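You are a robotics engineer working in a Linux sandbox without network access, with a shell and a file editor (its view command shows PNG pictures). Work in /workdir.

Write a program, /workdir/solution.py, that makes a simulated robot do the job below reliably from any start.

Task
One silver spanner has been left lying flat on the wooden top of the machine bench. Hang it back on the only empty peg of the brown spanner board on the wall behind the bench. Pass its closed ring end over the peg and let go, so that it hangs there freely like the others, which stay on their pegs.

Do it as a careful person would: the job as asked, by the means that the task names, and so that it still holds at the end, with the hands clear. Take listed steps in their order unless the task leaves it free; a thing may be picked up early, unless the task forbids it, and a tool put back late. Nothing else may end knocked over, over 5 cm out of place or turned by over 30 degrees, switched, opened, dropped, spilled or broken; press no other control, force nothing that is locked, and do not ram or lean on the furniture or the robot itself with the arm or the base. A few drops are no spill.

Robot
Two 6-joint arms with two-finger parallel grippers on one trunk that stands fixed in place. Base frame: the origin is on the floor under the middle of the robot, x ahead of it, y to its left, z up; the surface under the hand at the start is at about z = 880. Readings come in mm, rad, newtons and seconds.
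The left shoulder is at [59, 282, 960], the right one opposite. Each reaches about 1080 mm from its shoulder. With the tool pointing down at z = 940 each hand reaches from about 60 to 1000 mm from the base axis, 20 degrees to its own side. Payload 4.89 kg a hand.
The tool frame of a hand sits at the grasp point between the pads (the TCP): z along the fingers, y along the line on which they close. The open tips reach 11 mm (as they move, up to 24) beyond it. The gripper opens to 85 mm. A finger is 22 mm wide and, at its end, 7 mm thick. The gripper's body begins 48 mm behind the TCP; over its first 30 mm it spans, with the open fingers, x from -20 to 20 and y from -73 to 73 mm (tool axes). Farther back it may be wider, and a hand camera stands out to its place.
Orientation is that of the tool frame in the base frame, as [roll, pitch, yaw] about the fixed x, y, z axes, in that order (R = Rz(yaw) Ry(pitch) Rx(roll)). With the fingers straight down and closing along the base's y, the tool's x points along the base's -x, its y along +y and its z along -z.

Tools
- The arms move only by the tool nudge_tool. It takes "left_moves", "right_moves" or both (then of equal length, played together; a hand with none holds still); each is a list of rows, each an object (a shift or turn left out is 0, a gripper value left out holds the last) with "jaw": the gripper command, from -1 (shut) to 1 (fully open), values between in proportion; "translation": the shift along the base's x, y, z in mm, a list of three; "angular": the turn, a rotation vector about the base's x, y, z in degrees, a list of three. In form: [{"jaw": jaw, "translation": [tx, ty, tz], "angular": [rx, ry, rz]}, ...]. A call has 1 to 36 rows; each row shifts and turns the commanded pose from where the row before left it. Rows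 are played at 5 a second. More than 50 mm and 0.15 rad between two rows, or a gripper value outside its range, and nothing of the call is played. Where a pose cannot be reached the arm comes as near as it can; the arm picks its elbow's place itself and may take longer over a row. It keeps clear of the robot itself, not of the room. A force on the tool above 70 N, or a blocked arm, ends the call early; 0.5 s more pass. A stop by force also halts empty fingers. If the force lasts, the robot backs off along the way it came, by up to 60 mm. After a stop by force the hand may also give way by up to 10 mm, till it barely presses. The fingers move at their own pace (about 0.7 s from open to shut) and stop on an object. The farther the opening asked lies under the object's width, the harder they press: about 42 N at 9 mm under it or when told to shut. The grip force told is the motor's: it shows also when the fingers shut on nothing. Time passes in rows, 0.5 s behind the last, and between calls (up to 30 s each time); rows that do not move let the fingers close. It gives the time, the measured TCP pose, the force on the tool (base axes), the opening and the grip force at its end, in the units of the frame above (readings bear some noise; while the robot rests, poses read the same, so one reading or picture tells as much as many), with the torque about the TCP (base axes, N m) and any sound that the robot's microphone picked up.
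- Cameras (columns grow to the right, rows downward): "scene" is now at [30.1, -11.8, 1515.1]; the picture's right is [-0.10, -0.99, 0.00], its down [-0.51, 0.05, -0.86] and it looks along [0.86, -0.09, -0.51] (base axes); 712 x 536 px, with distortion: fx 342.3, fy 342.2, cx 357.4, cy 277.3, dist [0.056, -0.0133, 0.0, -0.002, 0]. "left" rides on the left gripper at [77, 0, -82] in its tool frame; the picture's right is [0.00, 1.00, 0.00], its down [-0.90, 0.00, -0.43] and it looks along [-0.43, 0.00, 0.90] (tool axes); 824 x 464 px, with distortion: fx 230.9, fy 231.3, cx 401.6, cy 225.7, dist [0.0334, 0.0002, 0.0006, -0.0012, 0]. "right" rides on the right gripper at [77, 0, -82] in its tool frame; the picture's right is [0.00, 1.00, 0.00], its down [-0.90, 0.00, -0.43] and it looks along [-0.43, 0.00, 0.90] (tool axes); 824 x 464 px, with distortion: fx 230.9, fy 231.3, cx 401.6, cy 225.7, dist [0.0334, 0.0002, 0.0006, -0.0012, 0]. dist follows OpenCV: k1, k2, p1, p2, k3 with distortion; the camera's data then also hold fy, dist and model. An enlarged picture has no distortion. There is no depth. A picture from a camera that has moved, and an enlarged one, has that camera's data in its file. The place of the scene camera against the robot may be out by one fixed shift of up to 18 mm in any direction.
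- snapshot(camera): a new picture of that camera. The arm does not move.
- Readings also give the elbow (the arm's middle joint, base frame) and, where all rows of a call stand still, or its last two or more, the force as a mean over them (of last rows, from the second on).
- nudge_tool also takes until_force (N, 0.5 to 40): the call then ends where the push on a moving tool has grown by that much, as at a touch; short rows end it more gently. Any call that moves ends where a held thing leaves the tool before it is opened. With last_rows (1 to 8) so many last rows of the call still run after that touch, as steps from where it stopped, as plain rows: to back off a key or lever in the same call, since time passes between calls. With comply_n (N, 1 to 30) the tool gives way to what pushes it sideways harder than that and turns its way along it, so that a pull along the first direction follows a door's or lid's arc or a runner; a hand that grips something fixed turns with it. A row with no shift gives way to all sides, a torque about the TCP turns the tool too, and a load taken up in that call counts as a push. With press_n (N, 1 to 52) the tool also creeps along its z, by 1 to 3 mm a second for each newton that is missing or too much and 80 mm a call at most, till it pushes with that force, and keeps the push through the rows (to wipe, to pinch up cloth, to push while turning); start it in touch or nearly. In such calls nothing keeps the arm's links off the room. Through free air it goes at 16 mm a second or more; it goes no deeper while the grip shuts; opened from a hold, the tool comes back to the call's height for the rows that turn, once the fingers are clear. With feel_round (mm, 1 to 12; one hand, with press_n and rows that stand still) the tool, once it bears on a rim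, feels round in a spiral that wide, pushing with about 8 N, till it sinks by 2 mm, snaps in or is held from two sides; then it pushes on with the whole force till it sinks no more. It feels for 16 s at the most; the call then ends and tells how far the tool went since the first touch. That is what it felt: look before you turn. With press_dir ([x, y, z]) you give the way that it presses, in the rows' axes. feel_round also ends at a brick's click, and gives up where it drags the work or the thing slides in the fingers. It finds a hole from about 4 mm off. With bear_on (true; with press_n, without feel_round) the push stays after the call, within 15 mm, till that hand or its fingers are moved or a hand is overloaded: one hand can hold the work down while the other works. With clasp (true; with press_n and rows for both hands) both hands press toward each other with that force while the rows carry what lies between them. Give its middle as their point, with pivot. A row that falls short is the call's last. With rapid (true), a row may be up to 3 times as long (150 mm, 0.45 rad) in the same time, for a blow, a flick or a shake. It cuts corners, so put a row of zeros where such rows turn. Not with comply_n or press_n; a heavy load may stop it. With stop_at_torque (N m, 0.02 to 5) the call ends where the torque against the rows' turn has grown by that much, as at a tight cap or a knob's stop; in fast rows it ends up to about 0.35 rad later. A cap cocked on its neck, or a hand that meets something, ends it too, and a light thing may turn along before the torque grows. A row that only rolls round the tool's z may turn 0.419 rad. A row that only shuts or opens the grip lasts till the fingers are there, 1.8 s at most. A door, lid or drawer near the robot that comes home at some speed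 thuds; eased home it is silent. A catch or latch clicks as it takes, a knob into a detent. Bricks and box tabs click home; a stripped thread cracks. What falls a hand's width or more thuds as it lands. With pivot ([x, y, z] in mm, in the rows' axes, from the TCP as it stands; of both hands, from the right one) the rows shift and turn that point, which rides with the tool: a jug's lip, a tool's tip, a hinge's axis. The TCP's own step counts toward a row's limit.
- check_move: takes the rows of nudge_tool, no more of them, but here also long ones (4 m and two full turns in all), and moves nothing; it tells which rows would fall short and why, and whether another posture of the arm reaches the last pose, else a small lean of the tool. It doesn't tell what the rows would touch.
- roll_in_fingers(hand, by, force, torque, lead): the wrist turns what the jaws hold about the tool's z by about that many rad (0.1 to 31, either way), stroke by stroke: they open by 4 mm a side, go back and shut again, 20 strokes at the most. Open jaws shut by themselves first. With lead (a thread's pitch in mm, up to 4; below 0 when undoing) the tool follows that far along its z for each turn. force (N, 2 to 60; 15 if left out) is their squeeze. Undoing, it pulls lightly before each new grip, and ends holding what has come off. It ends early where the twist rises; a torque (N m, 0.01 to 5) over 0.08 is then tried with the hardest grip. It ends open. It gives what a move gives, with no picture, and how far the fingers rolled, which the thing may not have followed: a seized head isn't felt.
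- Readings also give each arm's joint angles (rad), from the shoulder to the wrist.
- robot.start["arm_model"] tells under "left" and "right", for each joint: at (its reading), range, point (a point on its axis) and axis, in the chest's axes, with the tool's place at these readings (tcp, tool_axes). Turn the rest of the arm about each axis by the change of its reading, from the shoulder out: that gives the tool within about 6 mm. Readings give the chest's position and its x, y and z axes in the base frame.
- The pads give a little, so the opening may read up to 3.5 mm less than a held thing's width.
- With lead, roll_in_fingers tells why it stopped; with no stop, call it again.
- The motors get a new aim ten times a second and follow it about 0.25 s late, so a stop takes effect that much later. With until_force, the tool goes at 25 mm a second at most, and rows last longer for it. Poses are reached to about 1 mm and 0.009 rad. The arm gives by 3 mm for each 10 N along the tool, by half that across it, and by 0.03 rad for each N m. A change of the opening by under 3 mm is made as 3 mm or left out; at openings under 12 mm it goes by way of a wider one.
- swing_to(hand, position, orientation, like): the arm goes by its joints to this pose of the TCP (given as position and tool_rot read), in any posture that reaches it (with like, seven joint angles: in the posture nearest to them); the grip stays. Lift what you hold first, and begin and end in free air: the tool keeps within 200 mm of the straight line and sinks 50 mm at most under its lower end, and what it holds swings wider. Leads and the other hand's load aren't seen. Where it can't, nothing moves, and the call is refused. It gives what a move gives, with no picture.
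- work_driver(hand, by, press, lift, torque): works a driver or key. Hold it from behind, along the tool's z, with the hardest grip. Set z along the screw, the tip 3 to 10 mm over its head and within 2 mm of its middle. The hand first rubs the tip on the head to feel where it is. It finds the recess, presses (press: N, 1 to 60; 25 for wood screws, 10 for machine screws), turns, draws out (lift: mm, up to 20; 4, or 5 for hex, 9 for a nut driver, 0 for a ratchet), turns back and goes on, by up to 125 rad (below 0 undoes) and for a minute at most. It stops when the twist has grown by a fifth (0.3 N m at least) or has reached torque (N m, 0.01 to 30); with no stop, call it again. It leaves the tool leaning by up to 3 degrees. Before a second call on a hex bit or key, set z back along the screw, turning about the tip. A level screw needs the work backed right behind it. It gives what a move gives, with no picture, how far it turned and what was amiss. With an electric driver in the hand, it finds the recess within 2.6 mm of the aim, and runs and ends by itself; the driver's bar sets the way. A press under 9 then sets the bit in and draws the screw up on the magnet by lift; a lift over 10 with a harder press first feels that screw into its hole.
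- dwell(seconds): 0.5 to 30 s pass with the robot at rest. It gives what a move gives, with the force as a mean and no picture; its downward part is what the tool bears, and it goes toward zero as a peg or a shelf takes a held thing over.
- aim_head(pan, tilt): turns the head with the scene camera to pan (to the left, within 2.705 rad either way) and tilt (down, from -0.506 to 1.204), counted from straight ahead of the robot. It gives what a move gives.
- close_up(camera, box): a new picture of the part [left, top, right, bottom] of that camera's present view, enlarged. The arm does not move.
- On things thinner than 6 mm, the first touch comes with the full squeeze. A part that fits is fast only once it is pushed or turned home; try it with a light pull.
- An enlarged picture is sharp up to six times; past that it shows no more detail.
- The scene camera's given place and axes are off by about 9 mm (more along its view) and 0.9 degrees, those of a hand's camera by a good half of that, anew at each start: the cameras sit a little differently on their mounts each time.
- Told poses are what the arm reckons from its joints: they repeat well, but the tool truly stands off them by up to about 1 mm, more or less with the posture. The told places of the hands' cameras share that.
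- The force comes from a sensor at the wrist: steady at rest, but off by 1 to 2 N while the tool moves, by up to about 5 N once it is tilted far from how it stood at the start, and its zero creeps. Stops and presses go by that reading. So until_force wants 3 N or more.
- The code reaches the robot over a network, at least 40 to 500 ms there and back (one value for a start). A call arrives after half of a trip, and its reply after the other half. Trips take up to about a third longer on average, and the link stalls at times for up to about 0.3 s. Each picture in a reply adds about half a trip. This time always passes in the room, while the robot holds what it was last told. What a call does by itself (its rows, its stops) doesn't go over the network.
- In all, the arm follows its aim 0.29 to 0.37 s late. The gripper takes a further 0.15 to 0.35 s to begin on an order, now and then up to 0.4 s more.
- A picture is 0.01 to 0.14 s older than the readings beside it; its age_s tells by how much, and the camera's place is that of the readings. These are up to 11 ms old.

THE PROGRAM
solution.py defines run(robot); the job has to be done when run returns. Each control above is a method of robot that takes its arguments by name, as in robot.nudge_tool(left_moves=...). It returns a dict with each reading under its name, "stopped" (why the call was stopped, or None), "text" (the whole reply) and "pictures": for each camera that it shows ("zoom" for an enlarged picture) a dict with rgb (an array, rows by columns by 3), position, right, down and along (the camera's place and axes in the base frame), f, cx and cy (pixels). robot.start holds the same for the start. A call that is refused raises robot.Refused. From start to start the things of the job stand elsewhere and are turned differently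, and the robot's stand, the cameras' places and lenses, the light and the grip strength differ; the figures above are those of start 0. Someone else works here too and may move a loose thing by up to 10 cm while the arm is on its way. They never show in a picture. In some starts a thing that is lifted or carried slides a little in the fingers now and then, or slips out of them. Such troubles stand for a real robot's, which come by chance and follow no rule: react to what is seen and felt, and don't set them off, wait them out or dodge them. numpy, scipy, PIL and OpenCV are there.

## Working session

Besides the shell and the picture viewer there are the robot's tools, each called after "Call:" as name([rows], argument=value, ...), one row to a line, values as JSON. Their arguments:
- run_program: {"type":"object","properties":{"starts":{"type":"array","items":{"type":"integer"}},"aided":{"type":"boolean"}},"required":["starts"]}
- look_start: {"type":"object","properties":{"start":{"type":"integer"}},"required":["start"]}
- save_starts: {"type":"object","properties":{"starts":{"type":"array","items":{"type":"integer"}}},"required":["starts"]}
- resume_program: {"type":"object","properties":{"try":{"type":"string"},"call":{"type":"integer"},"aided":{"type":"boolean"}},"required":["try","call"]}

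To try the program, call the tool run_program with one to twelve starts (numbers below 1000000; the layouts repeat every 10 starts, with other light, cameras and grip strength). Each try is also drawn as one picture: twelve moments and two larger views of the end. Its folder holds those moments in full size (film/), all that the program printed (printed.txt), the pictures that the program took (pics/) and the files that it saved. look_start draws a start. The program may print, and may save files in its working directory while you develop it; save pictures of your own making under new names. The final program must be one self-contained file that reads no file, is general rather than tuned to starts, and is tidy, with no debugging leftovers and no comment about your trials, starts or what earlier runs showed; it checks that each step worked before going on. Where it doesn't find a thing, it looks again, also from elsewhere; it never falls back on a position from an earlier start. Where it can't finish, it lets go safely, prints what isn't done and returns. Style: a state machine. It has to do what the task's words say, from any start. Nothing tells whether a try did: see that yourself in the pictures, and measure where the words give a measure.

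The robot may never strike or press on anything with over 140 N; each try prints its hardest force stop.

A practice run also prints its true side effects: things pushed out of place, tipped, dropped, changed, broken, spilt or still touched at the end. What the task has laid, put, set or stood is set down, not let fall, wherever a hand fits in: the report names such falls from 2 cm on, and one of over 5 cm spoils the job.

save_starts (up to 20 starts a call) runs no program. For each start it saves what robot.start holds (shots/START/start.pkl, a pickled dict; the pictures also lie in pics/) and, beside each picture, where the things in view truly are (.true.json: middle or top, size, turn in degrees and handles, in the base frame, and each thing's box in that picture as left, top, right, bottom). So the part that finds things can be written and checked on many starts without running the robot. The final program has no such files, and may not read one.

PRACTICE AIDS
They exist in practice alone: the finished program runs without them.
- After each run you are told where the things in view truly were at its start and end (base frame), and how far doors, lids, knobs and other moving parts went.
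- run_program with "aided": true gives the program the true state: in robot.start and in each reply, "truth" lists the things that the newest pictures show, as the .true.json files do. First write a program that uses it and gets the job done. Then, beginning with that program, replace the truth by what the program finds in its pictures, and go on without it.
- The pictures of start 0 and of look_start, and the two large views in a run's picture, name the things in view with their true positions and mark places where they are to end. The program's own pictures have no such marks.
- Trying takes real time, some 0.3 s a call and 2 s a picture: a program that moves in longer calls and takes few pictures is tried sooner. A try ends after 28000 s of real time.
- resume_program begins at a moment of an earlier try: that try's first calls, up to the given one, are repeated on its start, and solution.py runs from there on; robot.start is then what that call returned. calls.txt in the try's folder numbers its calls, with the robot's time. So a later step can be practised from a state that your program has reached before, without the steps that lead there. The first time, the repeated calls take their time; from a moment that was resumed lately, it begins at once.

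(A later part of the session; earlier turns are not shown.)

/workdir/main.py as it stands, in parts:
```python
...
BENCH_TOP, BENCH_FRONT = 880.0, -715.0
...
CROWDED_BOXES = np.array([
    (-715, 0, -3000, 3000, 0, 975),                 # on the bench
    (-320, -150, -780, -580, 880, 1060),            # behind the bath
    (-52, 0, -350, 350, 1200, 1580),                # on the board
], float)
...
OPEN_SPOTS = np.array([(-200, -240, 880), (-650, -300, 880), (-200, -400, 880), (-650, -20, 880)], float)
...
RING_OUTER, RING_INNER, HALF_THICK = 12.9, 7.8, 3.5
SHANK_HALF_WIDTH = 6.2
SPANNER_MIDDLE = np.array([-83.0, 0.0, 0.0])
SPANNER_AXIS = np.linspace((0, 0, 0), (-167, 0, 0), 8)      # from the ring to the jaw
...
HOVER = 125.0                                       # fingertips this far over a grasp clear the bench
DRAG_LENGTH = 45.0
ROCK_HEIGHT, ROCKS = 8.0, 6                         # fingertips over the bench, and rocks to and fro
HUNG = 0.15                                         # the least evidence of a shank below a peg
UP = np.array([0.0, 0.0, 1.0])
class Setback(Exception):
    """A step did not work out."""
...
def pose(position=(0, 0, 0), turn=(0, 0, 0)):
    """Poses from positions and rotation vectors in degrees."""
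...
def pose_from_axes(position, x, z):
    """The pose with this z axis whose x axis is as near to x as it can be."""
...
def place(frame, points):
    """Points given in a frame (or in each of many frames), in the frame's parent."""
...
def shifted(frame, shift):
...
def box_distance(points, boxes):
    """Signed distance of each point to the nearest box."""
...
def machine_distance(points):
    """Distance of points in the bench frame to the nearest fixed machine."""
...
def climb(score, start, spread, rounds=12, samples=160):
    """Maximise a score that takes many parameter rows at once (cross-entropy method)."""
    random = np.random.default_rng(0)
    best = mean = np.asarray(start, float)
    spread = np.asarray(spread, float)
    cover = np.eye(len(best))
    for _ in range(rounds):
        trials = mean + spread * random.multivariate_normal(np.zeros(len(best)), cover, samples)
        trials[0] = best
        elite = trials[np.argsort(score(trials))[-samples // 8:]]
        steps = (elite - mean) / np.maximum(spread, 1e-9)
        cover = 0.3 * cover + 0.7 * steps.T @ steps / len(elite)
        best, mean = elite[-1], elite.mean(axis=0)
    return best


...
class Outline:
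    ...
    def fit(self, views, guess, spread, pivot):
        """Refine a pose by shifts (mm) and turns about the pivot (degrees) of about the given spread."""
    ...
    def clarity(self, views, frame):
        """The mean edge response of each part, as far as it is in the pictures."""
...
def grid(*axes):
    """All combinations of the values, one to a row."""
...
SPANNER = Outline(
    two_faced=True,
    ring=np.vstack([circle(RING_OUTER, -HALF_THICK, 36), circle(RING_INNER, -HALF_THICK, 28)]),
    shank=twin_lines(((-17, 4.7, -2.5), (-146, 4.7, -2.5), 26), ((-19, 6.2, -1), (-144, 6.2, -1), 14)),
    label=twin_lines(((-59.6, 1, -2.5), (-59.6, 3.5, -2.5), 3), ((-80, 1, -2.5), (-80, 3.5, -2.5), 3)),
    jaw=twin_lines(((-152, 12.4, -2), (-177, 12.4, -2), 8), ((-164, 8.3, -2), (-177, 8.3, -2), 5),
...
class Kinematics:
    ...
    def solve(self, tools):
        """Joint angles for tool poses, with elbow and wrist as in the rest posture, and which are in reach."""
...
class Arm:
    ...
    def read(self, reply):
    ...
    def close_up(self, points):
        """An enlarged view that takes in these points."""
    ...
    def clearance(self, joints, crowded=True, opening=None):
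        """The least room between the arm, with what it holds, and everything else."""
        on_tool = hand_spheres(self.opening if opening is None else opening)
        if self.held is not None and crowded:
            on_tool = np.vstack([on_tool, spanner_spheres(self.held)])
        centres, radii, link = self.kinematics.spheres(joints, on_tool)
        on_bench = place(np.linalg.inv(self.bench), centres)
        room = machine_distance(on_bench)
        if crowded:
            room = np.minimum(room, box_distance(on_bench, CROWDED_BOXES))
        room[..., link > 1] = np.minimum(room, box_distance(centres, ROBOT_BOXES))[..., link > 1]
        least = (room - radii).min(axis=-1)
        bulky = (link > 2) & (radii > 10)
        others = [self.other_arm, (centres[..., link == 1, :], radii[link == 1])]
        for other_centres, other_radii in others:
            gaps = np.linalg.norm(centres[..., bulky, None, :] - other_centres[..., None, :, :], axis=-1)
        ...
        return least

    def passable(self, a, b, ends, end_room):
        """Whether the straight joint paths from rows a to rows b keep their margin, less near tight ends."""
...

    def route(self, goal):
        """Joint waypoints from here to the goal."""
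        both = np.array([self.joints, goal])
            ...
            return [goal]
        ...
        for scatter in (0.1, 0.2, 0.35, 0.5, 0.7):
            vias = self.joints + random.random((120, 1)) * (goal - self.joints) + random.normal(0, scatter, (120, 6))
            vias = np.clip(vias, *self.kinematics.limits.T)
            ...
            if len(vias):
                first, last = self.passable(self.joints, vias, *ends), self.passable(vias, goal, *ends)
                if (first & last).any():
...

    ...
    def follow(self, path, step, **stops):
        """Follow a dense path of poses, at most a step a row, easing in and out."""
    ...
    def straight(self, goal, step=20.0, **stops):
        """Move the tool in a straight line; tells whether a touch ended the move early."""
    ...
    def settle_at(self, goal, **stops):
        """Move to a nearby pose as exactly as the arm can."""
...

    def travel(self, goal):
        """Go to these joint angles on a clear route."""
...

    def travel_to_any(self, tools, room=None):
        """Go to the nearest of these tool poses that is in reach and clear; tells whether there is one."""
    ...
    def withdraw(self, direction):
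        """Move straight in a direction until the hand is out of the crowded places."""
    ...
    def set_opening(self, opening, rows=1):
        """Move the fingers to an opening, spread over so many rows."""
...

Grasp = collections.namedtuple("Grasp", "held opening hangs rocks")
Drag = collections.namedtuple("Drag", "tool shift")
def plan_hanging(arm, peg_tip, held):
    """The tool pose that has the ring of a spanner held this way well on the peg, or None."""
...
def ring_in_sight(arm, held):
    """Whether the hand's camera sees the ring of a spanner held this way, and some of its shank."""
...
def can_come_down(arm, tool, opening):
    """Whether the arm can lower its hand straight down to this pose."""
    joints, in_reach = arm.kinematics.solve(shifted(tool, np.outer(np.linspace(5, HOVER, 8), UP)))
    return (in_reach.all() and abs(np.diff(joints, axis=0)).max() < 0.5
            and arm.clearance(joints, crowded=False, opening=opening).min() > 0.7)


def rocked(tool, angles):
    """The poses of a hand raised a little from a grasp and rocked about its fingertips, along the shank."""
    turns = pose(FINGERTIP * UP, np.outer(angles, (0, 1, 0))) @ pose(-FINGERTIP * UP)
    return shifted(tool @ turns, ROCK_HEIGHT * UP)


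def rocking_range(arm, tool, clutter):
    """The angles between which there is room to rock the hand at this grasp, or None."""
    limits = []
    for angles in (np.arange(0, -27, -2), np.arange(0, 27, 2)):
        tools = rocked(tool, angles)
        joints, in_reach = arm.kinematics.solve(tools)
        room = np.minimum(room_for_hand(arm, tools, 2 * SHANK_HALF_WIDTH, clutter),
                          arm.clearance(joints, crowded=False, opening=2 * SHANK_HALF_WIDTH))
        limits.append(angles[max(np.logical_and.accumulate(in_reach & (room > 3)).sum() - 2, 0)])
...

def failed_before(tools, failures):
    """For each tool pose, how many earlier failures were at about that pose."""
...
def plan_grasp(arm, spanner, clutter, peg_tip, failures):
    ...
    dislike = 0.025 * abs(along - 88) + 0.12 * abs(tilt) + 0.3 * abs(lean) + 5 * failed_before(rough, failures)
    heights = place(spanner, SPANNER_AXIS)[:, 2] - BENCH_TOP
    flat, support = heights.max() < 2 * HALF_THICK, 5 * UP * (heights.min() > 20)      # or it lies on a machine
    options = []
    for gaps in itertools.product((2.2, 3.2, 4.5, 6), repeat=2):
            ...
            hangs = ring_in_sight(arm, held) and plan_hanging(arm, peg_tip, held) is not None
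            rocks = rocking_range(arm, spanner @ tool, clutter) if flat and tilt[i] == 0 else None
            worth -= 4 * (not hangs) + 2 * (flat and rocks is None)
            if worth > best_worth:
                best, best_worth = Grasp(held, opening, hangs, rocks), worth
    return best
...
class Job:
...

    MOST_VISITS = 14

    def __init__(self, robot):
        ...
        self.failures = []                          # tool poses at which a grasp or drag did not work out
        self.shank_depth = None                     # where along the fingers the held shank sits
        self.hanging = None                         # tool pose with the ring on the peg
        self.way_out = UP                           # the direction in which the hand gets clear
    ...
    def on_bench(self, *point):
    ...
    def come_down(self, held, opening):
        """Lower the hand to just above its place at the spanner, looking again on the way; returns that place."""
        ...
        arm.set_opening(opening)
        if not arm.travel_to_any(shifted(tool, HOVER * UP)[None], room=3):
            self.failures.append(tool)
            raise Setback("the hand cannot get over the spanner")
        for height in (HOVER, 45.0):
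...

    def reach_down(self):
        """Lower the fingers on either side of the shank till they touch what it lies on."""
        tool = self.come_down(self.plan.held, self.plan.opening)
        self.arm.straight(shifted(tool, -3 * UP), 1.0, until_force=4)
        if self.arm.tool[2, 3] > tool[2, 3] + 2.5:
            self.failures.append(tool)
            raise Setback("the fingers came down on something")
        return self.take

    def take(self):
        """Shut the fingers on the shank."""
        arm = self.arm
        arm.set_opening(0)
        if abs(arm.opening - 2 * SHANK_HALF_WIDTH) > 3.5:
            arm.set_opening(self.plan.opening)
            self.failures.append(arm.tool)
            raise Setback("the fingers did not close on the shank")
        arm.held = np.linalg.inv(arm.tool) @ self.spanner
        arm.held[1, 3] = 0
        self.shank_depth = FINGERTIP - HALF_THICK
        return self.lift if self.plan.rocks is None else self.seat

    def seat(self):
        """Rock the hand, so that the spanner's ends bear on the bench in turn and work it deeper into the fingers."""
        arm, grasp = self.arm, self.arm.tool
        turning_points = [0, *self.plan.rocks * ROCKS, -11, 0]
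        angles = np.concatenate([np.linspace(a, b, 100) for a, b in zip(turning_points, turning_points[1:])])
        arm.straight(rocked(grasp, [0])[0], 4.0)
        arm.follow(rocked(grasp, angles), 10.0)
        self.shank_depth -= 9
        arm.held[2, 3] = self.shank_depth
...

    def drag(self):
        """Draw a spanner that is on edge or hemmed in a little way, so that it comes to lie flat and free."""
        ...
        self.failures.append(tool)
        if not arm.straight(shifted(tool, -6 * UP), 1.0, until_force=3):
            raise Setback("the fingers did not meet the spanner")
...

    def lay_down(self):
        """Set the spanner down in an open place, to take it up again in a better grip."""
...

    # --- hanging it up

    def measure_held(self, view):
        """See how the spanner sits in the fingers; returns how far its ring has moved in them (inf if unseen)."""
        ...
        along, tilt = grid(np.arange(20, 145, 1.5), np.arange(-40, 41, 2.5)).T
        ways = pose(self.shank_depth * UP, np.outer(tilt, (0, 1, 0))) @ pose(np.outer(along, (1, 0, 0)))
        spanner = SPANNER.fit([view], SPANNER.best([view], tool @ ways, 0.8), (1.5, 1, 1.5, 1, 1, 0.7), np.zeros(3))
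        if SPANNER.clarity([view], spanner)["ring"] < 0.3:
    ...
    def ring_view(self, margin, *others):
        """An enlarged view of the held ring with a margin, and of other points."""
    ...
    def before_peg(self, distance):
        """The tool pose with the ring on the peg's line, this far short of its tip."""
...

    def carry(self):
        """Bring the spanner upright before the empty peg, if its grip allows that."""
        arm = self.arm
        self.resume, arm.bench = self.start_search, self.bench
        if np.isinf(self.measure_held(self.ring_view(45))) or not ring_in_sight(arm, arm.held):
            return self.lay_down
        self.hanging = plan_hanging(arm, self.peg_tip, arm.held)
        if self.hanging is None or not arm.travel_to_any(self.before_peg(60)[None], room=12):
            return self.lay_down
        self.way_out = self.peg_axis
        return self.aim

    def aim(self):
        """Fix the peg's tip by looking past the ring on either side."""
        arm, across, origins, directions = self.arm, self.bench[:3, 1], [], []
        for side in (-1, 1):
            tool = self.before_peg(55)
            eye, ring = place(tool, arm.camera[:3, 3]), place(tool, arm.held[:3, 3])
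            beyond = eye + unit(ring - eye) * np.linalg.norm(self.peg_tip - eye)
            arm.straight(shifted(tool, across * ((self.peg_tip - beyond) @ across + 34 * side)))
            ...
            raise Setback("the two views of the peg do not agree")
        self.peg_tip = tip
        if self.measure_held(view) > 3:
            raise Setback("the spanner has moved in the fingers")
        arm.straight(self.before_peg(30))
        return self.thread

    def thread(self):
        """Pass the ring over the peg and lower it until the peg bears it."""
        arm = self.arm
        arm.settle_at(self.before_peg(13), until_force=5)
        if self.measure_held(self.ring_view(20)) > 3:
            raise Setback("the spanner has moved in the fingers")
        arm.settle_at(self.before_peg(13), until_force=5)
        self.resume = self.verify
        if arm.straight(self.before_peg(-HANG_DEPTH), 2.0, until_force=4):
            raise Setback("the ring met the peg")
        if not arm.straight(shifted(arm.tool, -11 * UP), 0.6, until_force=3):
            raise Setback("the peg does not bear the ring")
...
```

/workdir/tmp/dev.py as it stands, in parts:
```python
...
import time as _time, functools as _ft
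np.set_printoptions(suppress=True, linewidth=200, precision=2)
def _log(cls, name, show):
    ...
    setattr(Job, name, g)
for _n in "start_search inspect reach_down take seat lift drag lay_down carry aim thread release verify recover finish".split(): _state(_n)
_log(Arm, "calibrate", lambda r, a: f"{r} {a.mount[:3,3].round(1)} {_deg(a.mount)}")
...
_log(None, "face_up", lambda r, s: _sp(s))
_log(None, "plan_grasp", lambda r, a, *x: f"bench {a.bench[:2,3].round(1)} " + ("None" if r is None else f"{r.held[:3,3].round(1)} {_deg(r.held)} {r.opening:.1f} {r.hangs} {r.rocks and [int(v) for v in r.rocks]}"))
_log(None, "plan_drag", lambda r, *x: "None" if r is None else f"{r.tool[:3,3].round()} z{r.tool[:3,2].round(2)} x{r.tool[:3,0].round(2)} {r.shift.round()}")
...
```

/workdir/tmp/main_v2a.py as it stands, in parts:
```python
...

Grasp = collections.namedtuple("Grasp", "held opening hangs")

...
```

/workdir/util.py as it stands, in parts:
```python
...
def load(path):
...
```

```bash
cd /workdir && python3 - <<'E'
import re
s=open('main.py').read()
def rep(a,b,n=1):
    global s
    assert s.count(a)==n,(s.count(a),a)
    s=s.replace(a,b)
def cut(a,b):
    global s
    i=s.index(a); j=s.index(b,i); s=s[:i]+s[j:]
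def between(a,b,new):
    global s
    i=s.index(a); j=s.index(b,i); s=s[:i]+new+s[j:]

rep('ROCK_HEIGHT, ROCKS = 8.0, 6                         # fingertips over the bench, and rocks to and fro\n','')
rep('"held opening hangs rocks"','"held opening hangs"')
cut('def rocked(tool','def failed_before')
rep('''    heights = place(spanner, SPANNER_AXIS)[:, 2] - BENCH_TOP
    flat, support = heights.max() < 2 * HALF_THICK, 5 * UP * (heights.min() > 20)      # or it lies on a machine
''','''    support = 5 * UP * (place(spanner, SPANNER_AXIS)[:, 2].min() > BENCH_TOP + 20)     # it lies on a machine
''')
rep('''            rocks = rocking_range(arm, spanner @ tool, clutter) if flat and tilt[i] == 0 else None
            worth -= 4 * (not hangs) + 2 * (flat and rocks is None)
''','''            worth -= 4 * (not hangs)
''')
rep('Grasp(held, opening, hangs, rocks)','Grasp(held, opening, hangs)')
rep('''        self.shank_depth = None                     # where along the fingers the held shank sits
''','')
rep('MOST_VISITS = 14','MOST_VISITS = 40')

# clearance
rep('''        """The least room between the arm, with what it holds, and everything else."""
''','''        """The least room between the arm, with what it holds, and everything else.

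        Without the crowded places, only the hand may enter them.
        """
''')
rep('''        room = machine_distance(on_bench)
        if crowded:
            room = np.minimum(room, box_distance(on_bench, CROWDED_BOXES))
''','''        room, kept_out = machine_distance(on_bench), crowded | (link < 5)
        room[..., kept_out] = np.minimum(room[..., kept_out], box_distance(on_bench[..., kept_out, :], CROWDED_BOXES))
''')
between('    def route(self, goal):','        random = np.random.default_rng(0)\n        for scatter','''    def route(self, start, goal):
        """Joint waypoints that lead from the start to the goal."""
        both = np.array([start, goal])
        ends = (self.kinematics.tool(both)[:, :3, 3], self.clearance(both))
        if self.passable(start, goal, *ends)[0]:
            return [goal]
''')
rep('vias = self.joints + random.random((120, 1)) * (goal - self.joints) + random','vias = start + random.random((120, 1)) * (goal - start) + random')
rep('self.passable(self.joints, vias, *ends)','self.passable(start, vias, *ends)')
between('    def travel(self, goal):','    def travel_to_any','''    def travel(self, goal, rise=0.0):
        """Go to these joint angles on a clear route, which may begin with a straight rise."""
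        lead_in = shifted(self.tool, np.outer(np.arange(0, rise, 0.5), UP))
        start = self.kinematics.solve(lead_in[-1:])[0][0] if rise else self.joints
        for waypoint in self.route(start, goal):
            leg = self.kinematics.tool(np.linspace(start, waypoint, 600))
            self.follow(np.concatenate([lead_in, leg]), np.repeat([16.0, 32.0], [len(lead_in), len(leg) - 1]))
            if abs(self.joints - waypoint).max() > 0.15:
                raise Setback("the arm did not reach its waypoint")
            start, lead_in = self.joints, lead_in[:0]

''')
rep('''    return (in_reach.all() and abs(np.diff(joints, axis=0)).max() < 0.5
            and arm.clearance(joints, crowded=False, opening=opening).min() > 0.7)
''','''    return (in_reach.all() and abs(np.diff(joints, axis=0)).max() < 0.5
            and arm.clearance(joints[-1], opening=opening) > 4
            and arm.clearance(joints, crowded=False, opening=opening).min() > 0.7)


def plan_level_hand(arm):
    """Joint angles that hold the hand level and low over the bench, away from its edge and the wall; or None."""
    x, y, _ = place(np.linalg.inv(arm.bench), arm.tool[:3, 3])
    offsets = grid(*[(0, -60, 60, -140, 140)] * 2, np.arange(180, 481, 60), (0, -25, 25))
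    places = (np.clip(x, BENCH_FRONT + 130, -240), y, BENCH_TOP) + offsets[:, :3]
    tools = arm.bench @ pose(places, np.outer(offsets[:, 3], UP)) @ pose_from_axes(np.zeros(3), UP, (1, 0, 0))
    joints = arm.kinematics.solve(tools)[0]
    in_reach = np.linalg.norm((arm.kinematics.tool(joints) - tools)[:, :3, 2:] * (100, 1), axis=(1, 2)) < 10
    joints[:, 5] = arm.joints[5]
    usable = in_reach & (arm.clearance(joints) >= arm.margin)
    cost = np.hypot(*offsets[:, :2].T) + np.maximum(-offsets[:, 0], 0) + 0.8 * offsets[:, 2] + abs(offsets[:, 3])
    return joints[np.argmin(np.where(usable, cost, np.inf))] if usable.any() else None
''')

# come down
between('''        if not arm.travel_to_any(shifted(tool, HOVER * UP)[None], room=3):
            self.failures''','    def reach_down(self):','''        self.failures.append(tool)                  # until the fingers hold the spanner
        if not arm.travel_to_any(shifted(tool, HOVER * UP)[None], room=2):
            raise Setback("the hand cannot get over the spanner")
        for height in (HOVER, 45.0):
            self.lower(tool, height, 5.0)
            view = arm.close_up(place(self.spanner, grid((25, -180), (-25, 25), (0,))))
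            spanner = SPANNER.fit([view], self.spanner, (1.5, 1.5, 0, 0, 0, 1), SPANNER_MIDDLE)
            parts = SPANNER.clarity([view], spanner)
            moved = np.linalg.norm(place(spanner, SPANNER_AXIS) - place(self.spanner, SPANNER_AXIS), axis=1).max()
            if min(parts["shank"], max(parts["ring"], parts["jaw"])) < 0.15 or moved > 5:
                raise Setback("the spanner is no longer where it was seen")
            self.spanner, tool = spanner, spanner @ np.linalg.inv(held)
        arm.settle_at(shifted(tool, 40 * UP), until_force=6)
        self.lower(tool, 8.0, 3.0)
        return tool

    def lower(self, tool, height, step):
        """Go straight to a height over a tool pose, without touching anything."""
        if self.arm.straight(shifted(tool, height * UP), step, until_force=5):
            raise Setback("the hand met something on its way down")

''')
between('    def reach_down(self):','    def drag(self):','''    def reach_down(self):
        """Lower the fingers on either side of the shank till they touch what it lies on."""
        tool = self.come_down(self.plan.held, self.plan.opening)
        self.arm.straight(shifted(tool, -3 * UP), 1.0, until_force=4)
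        if self.arm.tool[2, 3] > tool[2, 3] + 2.5:
            raise Setback("the fingers came down on something")
        return self.take

    def take(self):
        """Shut the fingers on the shank."""
        arm = self.arm
        arm.set_opening(0)
        if abs(arm.opening - 2 * SHANK_HALF_WIDTH) > 3.5:
            arm.set_opening(self.plan.opening)
            raise Setback("the fingers did not close on the shank")
        self.failures.pop()
        arm.held = np.linalg.inv(arm.tool) @ self.spanner
        arm.held[1, 3] = 0
        return self.lift

    def lift(self):
        """Raise the spanner and turn the hand level, so that its weight cannot draw it off the fingertips."""
        level = plan_level_hand(self.arm) if self.plan.hangs else None
        if level is None:
            self.arm.straight(shifted(self.arm.tool, HOVER * UP), 16.0)
        else:
            self.arm.travel(level, rise=HOVER)
        return self.carry if self.plan.hangs else self.lay_down

''')
rep('''        self.failures.append(tool)
        if not arm.straight(shifted(tool, -6 * UP)''','''        if not arm.straight(shifted(tool, -6 * UP)''')
between('    def lay_down(self):','    # --- hanging it up','''    def resting_places(self):
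        """Poses in which the spanner may be set down: the open places from the nearest on, then its old place."""
        lengthwise = pose_from_axes(np.zeros(3), -self.bench[:3, 0], -UP) @ pose(-SPANNER_MIDDLE)
        spots = place(self.bench, OPEN_SPOTS)
        for spot in spots[np.argsort(np.linalg.norm(spots - self.arm.tool[:3, 3], axis=1))]:
            yield from pose(spot + HALF_THICK * UP, np.outer((0, 180, -25, 25, 155, 205), UP)) @ lengthwise
        yield self.spanner

    def lay_down(self):
        """Set the spanner down in an open place, to take it up again in a better grip."""
        arm = self.arm
        self.way_out, self.resume = UP, self.start_search
        for lying in self.resting_places():
            tool = lying @ np.linalg.inv(arm.held)
            if can_come_down(arm, tool, 24) and arm.travel_to_any(shifted(tool, HOVER * UP)[None], room=2):
                if not arm.straight(shifted(tool, 15 * UP), 5.0, until_force=12):
                    arm.straight(shifted(tool, -5 * UP), 1.5, until_force=4)
                self.last_seen = place(lying, SPANNER_MIDDLE)
                arm.set_opening(24, rows=3)
                arm.withdraw(UP)
                return self.start_search
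        raise Setback("there is no free place to set the spanner down")

''')
rep('''        ways = pose(self.shank_depth * UP, np.outer(tilt, (0, 1, 0))) @ pose(np.outer(along, (1, 0, 0)))
''','''        between_pads = arm.held[:3, 3] - arm.held[:3, 0] * arm.held[0, 3] / arm.held[0, 0]
        ways = pose(between_pads[2] * UP, np.outer(tilt, (0, 1, 0))) @ pose(np.outer(along, (1, 0, 0)))
''')
between('    def carry(self):','    def aim(self):','''    def carry(self):
        """Bring the spanner upright before the empty peg, if its grip allows that."""
        arm = self.arm
        self.resume, arm.bench = self.start_search, self.bench
        self.hanging = plan_hanging(arm, self.peg_tip, arm.held) if ring_in_sight(arm, arm.held) else None
        if self.hanging is None or not arm.travel_to_any(self.before_peg(60)[None], room=12):
            return self.lay_down
        self.way_out = self.peg_axis
        return self.check_grip

    def check_grip(self):
        """See whether the spanner still sits in the fingers as it did."""
        moved = self.measure_held(self.ring_view(45))
        if np.isinf(moved):
            print("check_grip: the ring is not to be seen in the hand")
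            return self.lay_down
        return self.aim if moved < 8 else self.carry

''')
rep('''        self.peg_tip = tip
        if self.measure_held(view) > 3:
            raise Setback("the spanner has moved in the fingers")
        arm.straight(self.before_peg(30))
        return self.thread

    def thread(self):
        """Pass the ring over the peg and lower it until the peg bears it."""
        arm = self.arm
        arm.settle_at(self.before_peg(13), until_force=5)
        if self.measure_held(self.ring_view(20)) > 3:
            raise Setback("the spanner has moved in the fingers")
        arm.settle_at(self.before_peg(13), until_force=5)
''','''        self.peg_tip = tip
        arm.straight(self.before_peg(30))
        return self.line_up

    def line_up(self):
        """Bring the ring just before the peg's tip, and see that it has not moved in the fingers meanwhile."""
        self.arm.settle_at(self.before_peg(13), until_force=5)
        moved = self.measure_held(self.ring_view(25))
        if moved > 12:
            raise Setback("the spanner has moved in the fingers")
        return self.thread if moved < 2.5 else self.line_up

    def thread(self):
        """Pass the ring over the peg and lower it until the peg bears it."""
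        arm = self.arm
        arm.settle_at(self.before_peg(13), until_force=5)
''')
open('main.py','w').write(s)

d=open('tmp/dev.py').read()
d=d.replace("take seat lift drag lay_down carry aim thread","take lift drag lay_down carry check_grip aim line_up thread").replace(" {r.rocks and [int(v) for v in r.rocks]}","")
d=d.replace('np.set_printoptions','''_LOG = open("log.txt", "w", buffering=1)
_print = print
def print(*a, **k):
    _print(*a, file=_LOG, **k)
    if not k and not a[0].startswith(" "): _print(*a)
np.set_printoptions''',1)
d+='''_log(None, "plan_level_hand", lambda r, a: "None" if r is None else f"{a.kinematics.tool(r)[:3,3].round()} z{a.kinematics.tool(r)[:3,2].round(2)} q{r}")
_log(Arm, "route", lambda r, a, *x: None if a.held is None else f"{len(r)}")
'''
open('tmp/dev.py','w').write(d)
E
cat main.py tmp/dev.py > solution.py; python3 -c "import solution"; rm -f log.txt
python3 - <<'E'
import json,glob
for k in range(10):
    for f in glob.glob(f'/workdir/shots/{k}/pics/000_scene.true.json'):
        d=json.load(open(f)); T={t['name']:t for t in d['things']}
        print(k,[(n[:9],T[n].get('centre',T[n].get('top'))[:2],T[n].get('yaw')) for n in T if n in('spanner','crankcase half','arbor press ram','greasy bearing','drilled mounting plate')], [n for n in T if 'size' in T[n] and n not in ('spanner','crankcase half','greasy bearing','drilled mounting plate','seventh spanner peg')])
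E
```

```text
0 [('spanner', [331.0, -11.0], 33.0), ('arbor pre', [490.0, 130.0], None), ('drilled m', [480.0, 430.0], 78.0), ('crankcase', [598.0, -70.0], 90.0), ('greasy be', [350.0, -450.0], 90.0)] []
1 [('spanner', [391.0, -50.0], 90.0), ('arbor pre', [490.0, 80.0], None), ('drilled m', [480.0, 380.0], 78.0), ('crankcase', [447.0, -120.0], 90.0), ('greasy be', [350.0, -500.0], 90.0)] []
2 [('spanner', [368.0, -50.0], 90.0), ('arbor pre', [490.0, 80.0], None), ('drilled m', [480.0, 380.0], 78.0), ('crankcase', [424.0, -120.0], 90.0), ('greasy be', [350.0, -500.0], 90.0)] []
3 [('spanner', [373.0, 0.0], 90.0), ('arbor pre', [490.0, 130.0], None), ('drilled m', [480.0, 430.0], 78.0), ('crankcase', [429.0, -70.0], 90.0), ('greasy be', [350.0, -450.0], 90.0)] []
4 [('spanner', [389.0, -50.0], 90.0), ('arbor pre', [490.0, 80.0], None), ('drilled m', [480.0, 380.0], 78.0), ('crankcase', [445.0, -120.0], 90.0), ('greasy be', [350.0, -500.0], 90.0)] []
5 [('spanner', [732.0, -378.0], 45.0), ('arbor pre', [757.0, -219.0], None), ('crankcase', [722.0, -467.0], 45.0)] []
6 [('spanner', [366.0, -62.0], -74.0), ('arbor pre', [490.0, 80.0], None), ('drilled m', [480.0, 380.0], 78.0), ('crankcase', [557.0, -120.0], 90.0), ('greasy be', [350.0, -500.0], 90.0)] []
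7 [('spanner', [365.0, -50.0], 90.0), ('arbor pre', [490.0, 80.0], None), ('drilled m', [480.0, 380.0], 78.0), ('crankcase', [421.0, -120.0], 90.0), ('greasy be', [350.0, -500.0], 90.0)] []
8 [('spanner', [493.0, -50.0], 90.0), ('arbor pre', [490.0, 80.0], None), ('drilled m', [480.0, 380.0], 78.0), ('crankcase', [549.0, -120.0], 90.0), ('greasy be', [350.0, -500.0], 90.0)] []
9 [('spanner', [397.0, -63.0], 76.0), ('arbor pre', [490.0, 80.0], None), ('drilled m', [480.0, 380.0], 78.0), ('crankcase', [598.0, -120.0], 90.0), ('greasy be', [350.0, -500.0], 90.0)] []
```

Call:
run_program(starts=[2,9])

```text
start 2: the program ran to its end; ended at 417 s after 156 calls; force stops 0; side effects: none; picture: runs/017_start2/film.png
truly, at the start (base frame, mm): spanner middle [368.0, -50.0, 883.0], turned 90.0 degrees; seventh spanner peg top [963.0, -115.0, 1547.0], turned -90.0 degrees; ultrasonic bath lid middle [538.0, -400.0, 1078.0], turned to -0.0 degrees (shut 0.0, open 100.0); arbor press ram middle [490.0, 80.0, 1175.0], slid to 0.0 (shut 0.0, open 78.0); drill quill middle [510.0, 580.0, 1253.0], slid to -0.0 (shut 0.0, open 70.0); drill guard middle [445.0, 580.0, 1215.0], turned to 0.0 degrees (shut 0.0, open 110.0); arbor press lever middle [612.0, 12.0, 1342.0], turned to 0.0 degrees (shut 0.0, open 124.0); ultrasonic bath switch middle [424.0, -280.0, 919.0], turned to -25.0 degrees (shut -25.0, open 25.0); ultrasonic timer dial middle [429.0, -345.0, 920.0], turned to -0.0 degrees (shut 0.0, open 60.0); cream case bearing middle [424.0, -120.0, 958.0], slid to 0.0 (shut 0.0, open 10.0); ultrasonic start button middle [432.0, -410.0, 935.0], slid to -0.0 (shut 0.0, open 5.0); drilled mounting plate middle [480.0, 380.0, 886.0], turned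 78.0 degrees; crankcase half middle [424.0, -120.0, 917.0], turned 90.0 degrees; shop rag middle [728.0, 342.0, 881.0], its own corners [[827.0, 238.0, 881.0], [833.0, 436.0, 881.0], [634.0, 442.0, 881.0], [628.0, 245.0, 881.0]], 100% lying open; greasy bearing middle [350.0, -500.0, 885.0], turned 90.0 degrees
truly, at the end (base frame, mm): spanner middle [961.0, -115.0, 1455.0], turned -92.0 degrees; seventh spanner peg top [963.0, -115.0, 1547.0], turned -90.0 degrees; ultrasonic bath lid middle [538.0, -400.0, 1078.0], turned to -0.0 degrees (shut 0.0, open 100.0); arbor press ram middle [490.0, 80.0, 1175.0], slid to 0.0 (shut 0.0, open 78.0); drill quill middle [510.0, 580.0, 1253.0], slid to -0.0 (shut 0.0, open 70.0); drill guard middle [445.0, 580.0, 1215.0], turned to 0.0 degrees (shut 0.0, open 110.0); arbor press lever middle [612.0, 12.0, 1342.0], turned to 0.0 degrees (shut 0.0, open 124.0); ultrasonic bath switch middle [424.0, -280.0, 919.0], turned to -25.0 degrees (shut -25.0, open 25.0); ultrasonic timer dial middle [429.0, -345.0, 920.0], turned to -0.0 degrees (shut 0.0, open 60.0); cream case bearing middle [424.0, -120.0, 958.0], slid to 0.0 (shut 0.0, open 10.0); ultrasonic start button middle [432.0, -410.0, 935.0], slid to -0.0 (shut 0.0, open 5.0); drilled mounting plate middle [480.0, 380.0, 886.0], turned 78.0 degrees; crankcase half middle [424.0, -120.0, 917.0], turned 90.0 degrees; shop rag middle [728.0, 342.0, 881.0], its own corners [[827.0, 238.0, 881.0], [833.0, 436.0, 881.0], [634.0, 442.0, 881.0], [628.0, 245.0, 881.0]], 100% lying open; greasy bearing middle [350.0, -500.0, 885.0], turned 90.0 degrees
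truly, parts that move: ultrasonic bath lid turns from 0 (shut) to 100 (open) degrees: -0 at the start, -0 to -0 on the way, -0 at the end; arbor press ram slides from 0 (shut) to 78 (open) mm: 0 at the start, 0 to 0 on the way, 0 at the end; drill quill slides from 0 (shut) to 70 (open) mm: -0 at the start, -0 to -0 on the way, -0 at the end; drill guard turns from 0 (shut) to 110 (open) degrees: 0 at the start, 0 to 0 on the way, 0 at the end; arbor press lever turns from 0 (shut) to 124 (open) degrees: 0 at the start, 0 to 0 on the way, 0 at the end; ultrasonic bath switch turns from -25 (shut) to 25 (open) degrees: -25 at the start, -25 to -25 on the way, -25 at the end; ultrasonic timer dial turns from 0 (shut) to 60 (open) degrees: -0 at the start, -0 to -0 on the way, -0 at the end; cream case bearing slides from 0 (shut) to 10 (open) mm: 0 at the start, 0 to 0 on the way, 0 at the end
lift: the spanner has slipped in the fingers
lift: the spanner has slipped in the fingers
lift: the spanner has slipped in the fingers
Done: the spanner hangs on its peg.

start 9: the program ran to its end; ended at 440 s after 156 calls; force stops 0; side effects: none; picture: runs/017_start9/film.png
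truly, at the start (base frame, mm): spanner middle [397.0, -63.0, 883.0], turned 76.0 degrees; seventh spanner peg top [963.0, -115.0, 1547.0], turned -90.0 degrees; ultrasonic bath lid middle [538.0, -400.0, 1078.0], turned to -0.0 degrees (shut 0.0, open 100.0); arbor press ram middle [490.0, 80.0, 1175.0], slid to 0.0 (shut 0.0, open 78.0); drill quill middle [510.0, 580.0, 1253.0], slid to -0.0 (shut 0.0, open 70.0); drill guard middle [445.0, 580.0, 1215.0], turned to 0.0 degrees (shut 0.0, open 110.0); arbor press lever middle [612.0, 12.0, 1342.0], turned to 0.0 degrees (shut 0.0, open 124.0); ultrasonic bath switch middle [424.0, -280.0, 919.0], turned to -25.0 degrees (shut -25.0, open 25.0); ultrasonic timer dial middle [429.0, -345.0, 920.0], turned to -0.0 degrees (shut 0.0, open 60.0); cream case bearing middle [598.0, -120.0, 958.0], slid to 0.0 (shut 0.0, open 10.0); ultrasonic start button middle [432.0, -410.0, 935.0], slid to -0.0 (shut 0.0, open 5.0); drilled mounting plate middle [480.0, 380.0, 886.0], turned 78.0 degrees; crankcase half middle [598.0, -120.0, 917.0], turned 90.0 degrees; shop rag middle [728.0, 342.0, 881.0], its own corners [[827.0, 238.0, 881.0], [833.0, 436.0, 881.0], [634.0, 442.0, 881.0], [628.0, 245.0, 881.0]], 100% lying open; greasy bearing middle [350.0, -500.0, 885.0], turned 90.0 degrees
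truly, at the end (base frame, mm): spanner middle [967.0, -114.0, 1454.0], turned 71.0 degrees; seventh spanner peg top [963.0, -115.0, 1547.0], turned -90.0 degrees; ultrasonic bath lid middle [538.0, -400.0, 1078.0], turned to -0.0 degrees (shut 0.0, open 100.0); arbor press ram middle [490.0, 80.0, 1175.0], slid to 0.0 (shut 0.0, open 78.0); drill quill middle [510.0, 580.0, 1253.0], slid to -0.0 (shut 0.0, open 70.0); drill guard middle [445.0, 580.0, 1215.0], turned to 0.0 degrees (shut 0.0, open 110.0); arbor press lever middle [612.0, 12.0, 1342.0], turned to 0.0 degrees (shut 0.0, open 124.0); ultrasonic bath switch middle [424.0, -280.0, 919.0], turned to -25.0 degrees (shut -25.0, open 25.0); ultrasonic timer dial middle [429.0, -345.0, 920.0], turned to -0.0 degrees (shut 0.0, open 60.0); cream case bearing middle [598.0, -120.0, 958.0], slid to 0.0 (shut 0.0, open 10.0); ultrasonic start button middle [432.0, -410.0, 935.0], slid to -0.0 (shut 0.0, open 5.0); drilled mounting plate middle [480.0, 380.0, 886.0], turned 78.0 degrees; crankcase half middle [598.0, -120.0, 917.0], turned 90.0 degrees; shop rag middle [728.0, 342.0, 881.0], its own corners [[827.0, 238.0, 881.0], [833.0, 436.0, 881.0], [634.0, 442.0, 881.0], [628.0, 245.0, 881.0]], 100% lying open; greasy bearing middle [350.0, -500.0, 885.0], turned 90.0 degrees
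truly, parts that move: ultrasonic bath lid turns from 0 (shut) to 100 (open) degrees: -0 at the start, -0 to -0 on the way, -0 at the end; arbor press ram slides from 0 (shut) to 78 (open) mm: 0 at the start, 0 to 0 on the way, 0 at the end; drill quill slides from 0 (shut) to 70 (open) mm: -0 at the start, -0 to -0 on the way, -0 at the end; drill guard turns from 0 (shut) to 110 (open) degrees: 0 at the start, 0 to 0 on the way, 0 at the end; arbor press lever turns from 0 (shut) to 124 (open) degrees: 0 at the start, 0 to 0 on the way, 0 at the end; ultrasonic bath switch turns from -25 (shut) to 25 (open) degrees: -25 at the start, -25 to -25 on the way, -25 at the end; ultrasonic timer dial turns from 0 (shut) to 60 (open) degrees: -0 at the start, -0 to -0 on the way, -0 at the end; cream case bearing slides from 0 (shut) to 10 (open) mm: 0 at the start, 0 to 0 on the way, 0 at the end
lift: the spanner has slipped in the fingers
lift: the spanner has slipped in the fingers
lift: the spanner has slipped in the fingers
Done: the spanner hangs on its peg.
```

```bash
cd /workdir && for k in 2 9; do cut -c1-190 runs/017_start$k/log.txt | grep -v "face_up\|come_down\|detect_sp\|calibrate\|read_board"; echo; done; tail -42 runs/017_start2/calls.txt | head -30 | cut -c1-110
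```

```text
    plan_grasp bench [988.3  98.5] [72.   0.  20.7] [0. 0. 0.] 24.4 True (0.7s)
TAKE LIFT     plan_level_hand [ 463.  -50. 1180.] z[ 1. -0. -0.] q[0.82 0.28 2.12 3.97 2.4  0.61] (0.1s)
    route 3 (0.2s)
lift: the spanner has slipped in the fingers
RECOVER     recover tool [ 355.  -50. 1023.] w 0.0 last [366. -50. 962.] (0.0s)
    plan_grasp bench [988.2  98.4] [80.   0.  20.7] [0. 0. 0.] 24.4 True (0.7s)
TAKE LIFT     plan_level_hand [ 463.  -49. 1180.] z[ 1. -0.  0.] q[0.82 0.28 2.12 3.97 2.4  0.56] (0.1s)
    route 3 (0.2s)
lift: the spanner has slipped in the fingers
RECOVER     recover tool [ 358.  -50. 1021.] w 0.0 last [361. -49. 941.] (0.0s)
    plan_grasp bench [988.3  98.3] [80.   0.  20.7] [0. 0. 0.] 24.4 True (0.7s)
TAKE LIFT     plan_level_hand [ 403.  -49. 1240.] z[ 0.91  0.42 -0.  ] q[ 0.67 -0.1   2.34  3.81  1.81  0.59] (0.1s)
    route 2 (0.4s)
lift: the spanner has slipped in the fingers
RECOVER     recover tool [ 357.  -49. 1028.] w 0.0 last [360. -49. 957.] (0.0s)
    plan_grasp bench [987.9  98.8] [84.   0.  20.7] [0. 0. 0.] 24.4 True (0.8s)
TAKE LIFT     plan_level_hand [ 403.  -45. 1240.] z[0.91 0.42 0.  ] q[ 0.69 -0.09  2.33  3.81  1.82  0.58] (0.1s)
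    route 2 (0.3s)
CARRY     route 2 (0.8s)
CHECK_GRIP     measure_held 1.1 [84.4  0.1 20.8] [ 0.1 -1.  -0.3] [0.68 0.57] (0.2s)
AIM     meet [ 938.6 -115.9 1548.7] 0.08 (0.0s)
LINE_UP     measure_held 0.4 [84.4  0.1 21.2] [-0.1 -1.5 -0.3] [0.66 0.4 ] (0.2s)
THREAD RELEASE VERIFY FINISH RECOVER Done: the spanner hangs on its peg.

    plan_grasp bench [987.6  98.1] [72.   0.  20.7] [0. 0. 0.] 24.4 True (0.7s)
TAKE LIFT     plan_level_hand [ 462.  -61. 1180.] z[ 1. -0.  0.] q[0.81 0.26 2.15 3.98 2.38 0.81] (0.1s)
    route 3 (0.3s)
lift: the spanner has slipped in the fingers
RECOVER     recover tool [ 385.  -61. 1027.] w 0.0 last [396. -63. 986.] (0.0s)
    plan_grasp bench [988.6  97.8] [88.   0.  20.7] [0. 0. 0.] 24.4 True (0.7s)
TAKE LIFT     plan_level_hand [ 463.  -74. 1180.] z[ 1. -0.  0.] q[0.78 0.23 2.18 3.99 2.35 0.54] (0.1s)
    route 3 (0.3s)
lift: the spanner has slipped in the fingers
RECOVER     recover tool [ 396.  -74. 1025.] w 0.0 last [392. -74. 995.] (0.0s)
    plan_grasp bench [988.1  97.3] [72.   0.  20.7] [0. 0. 0.] 24.4 True (0.8s)
TAKE LIFT     plan_level_hand [ 403.  -44. 1240.] z[ 0.91  0.42 -0.  ] q[ 0.69 -0.09  2.33  3.81  1.83  0.59] (0.1s)
    route 2 (0.3s)
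lift: the spanner has slipped in the fingers
RECOVER     recover tool [ 381.  -44. 1026.] w 0.0 last [392. -44. 946.] (0.0s)
    plan_grasp bench [987.8  97.9] [72.   0.  20.7] [0. 0. 0.] 24.4 True (0.8s)
TAKE LIFT     plan_level_hand [ 402.  -44. 1240.] z[ 0.91  0.42 -0.  ] q[ 0.69 -0.09  2.33  3.81  1.83  0.59] (0.1s)
    route 2 (0.3s)
CARRY     route 2 (0.8s)
CHECK_GRIP     measure_held 4.5 [72.   0.1 16.2] [0.4 4.  0.4] [0.59 0.35] (0.2s)
AIM     meet [ 939.3 -115.1 1547.2] 0.03 (0.0s)
LINE_UP     measure_held 1.2 [72.2  0.1 17.4] [0.4 3.3 0.5] [0.52 0.31] (0.2s)
THREAD RELEASE VERIFY FINISH RECOVER Done: the spanner hangs on its peg.

115 305.4 s nudge_tool
116 308.2 s nudge_tool
117 308.4 s close_up
118 314.8 s nudge_tool
119 315.0 s close_up
120 317.9 s nudge_tool
121 320.2 s nudge_tool
122 320.4 s close_up
123 323.4 s nudge_tool
124 323.6 s close_up
125 328.7 s nudge_tool
126 333.4 s nudge_tool
127 335.2 s nudge_tool
128 335.4 s close_up
129 340.7 s nudge_tool
130 340.9 s close_up
131 342.9 s nudge_tool
132 344.7 s nudge_tool
133 346.6 s nudge_tool
134 350.4 s nudge_tool
135 353.7 s nudge_tool
136 355.9 s nudge_tool
137 362.0 s nudge_tool
138 364.4 s nudge_tool
139 368.9 s nudge_tool
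140 373.6 s nudge_tool
141 373.8 s close_up
142 376.1 s nudge_tool
143 376.3 s close_up
144 378.8 s nudge_tool
```

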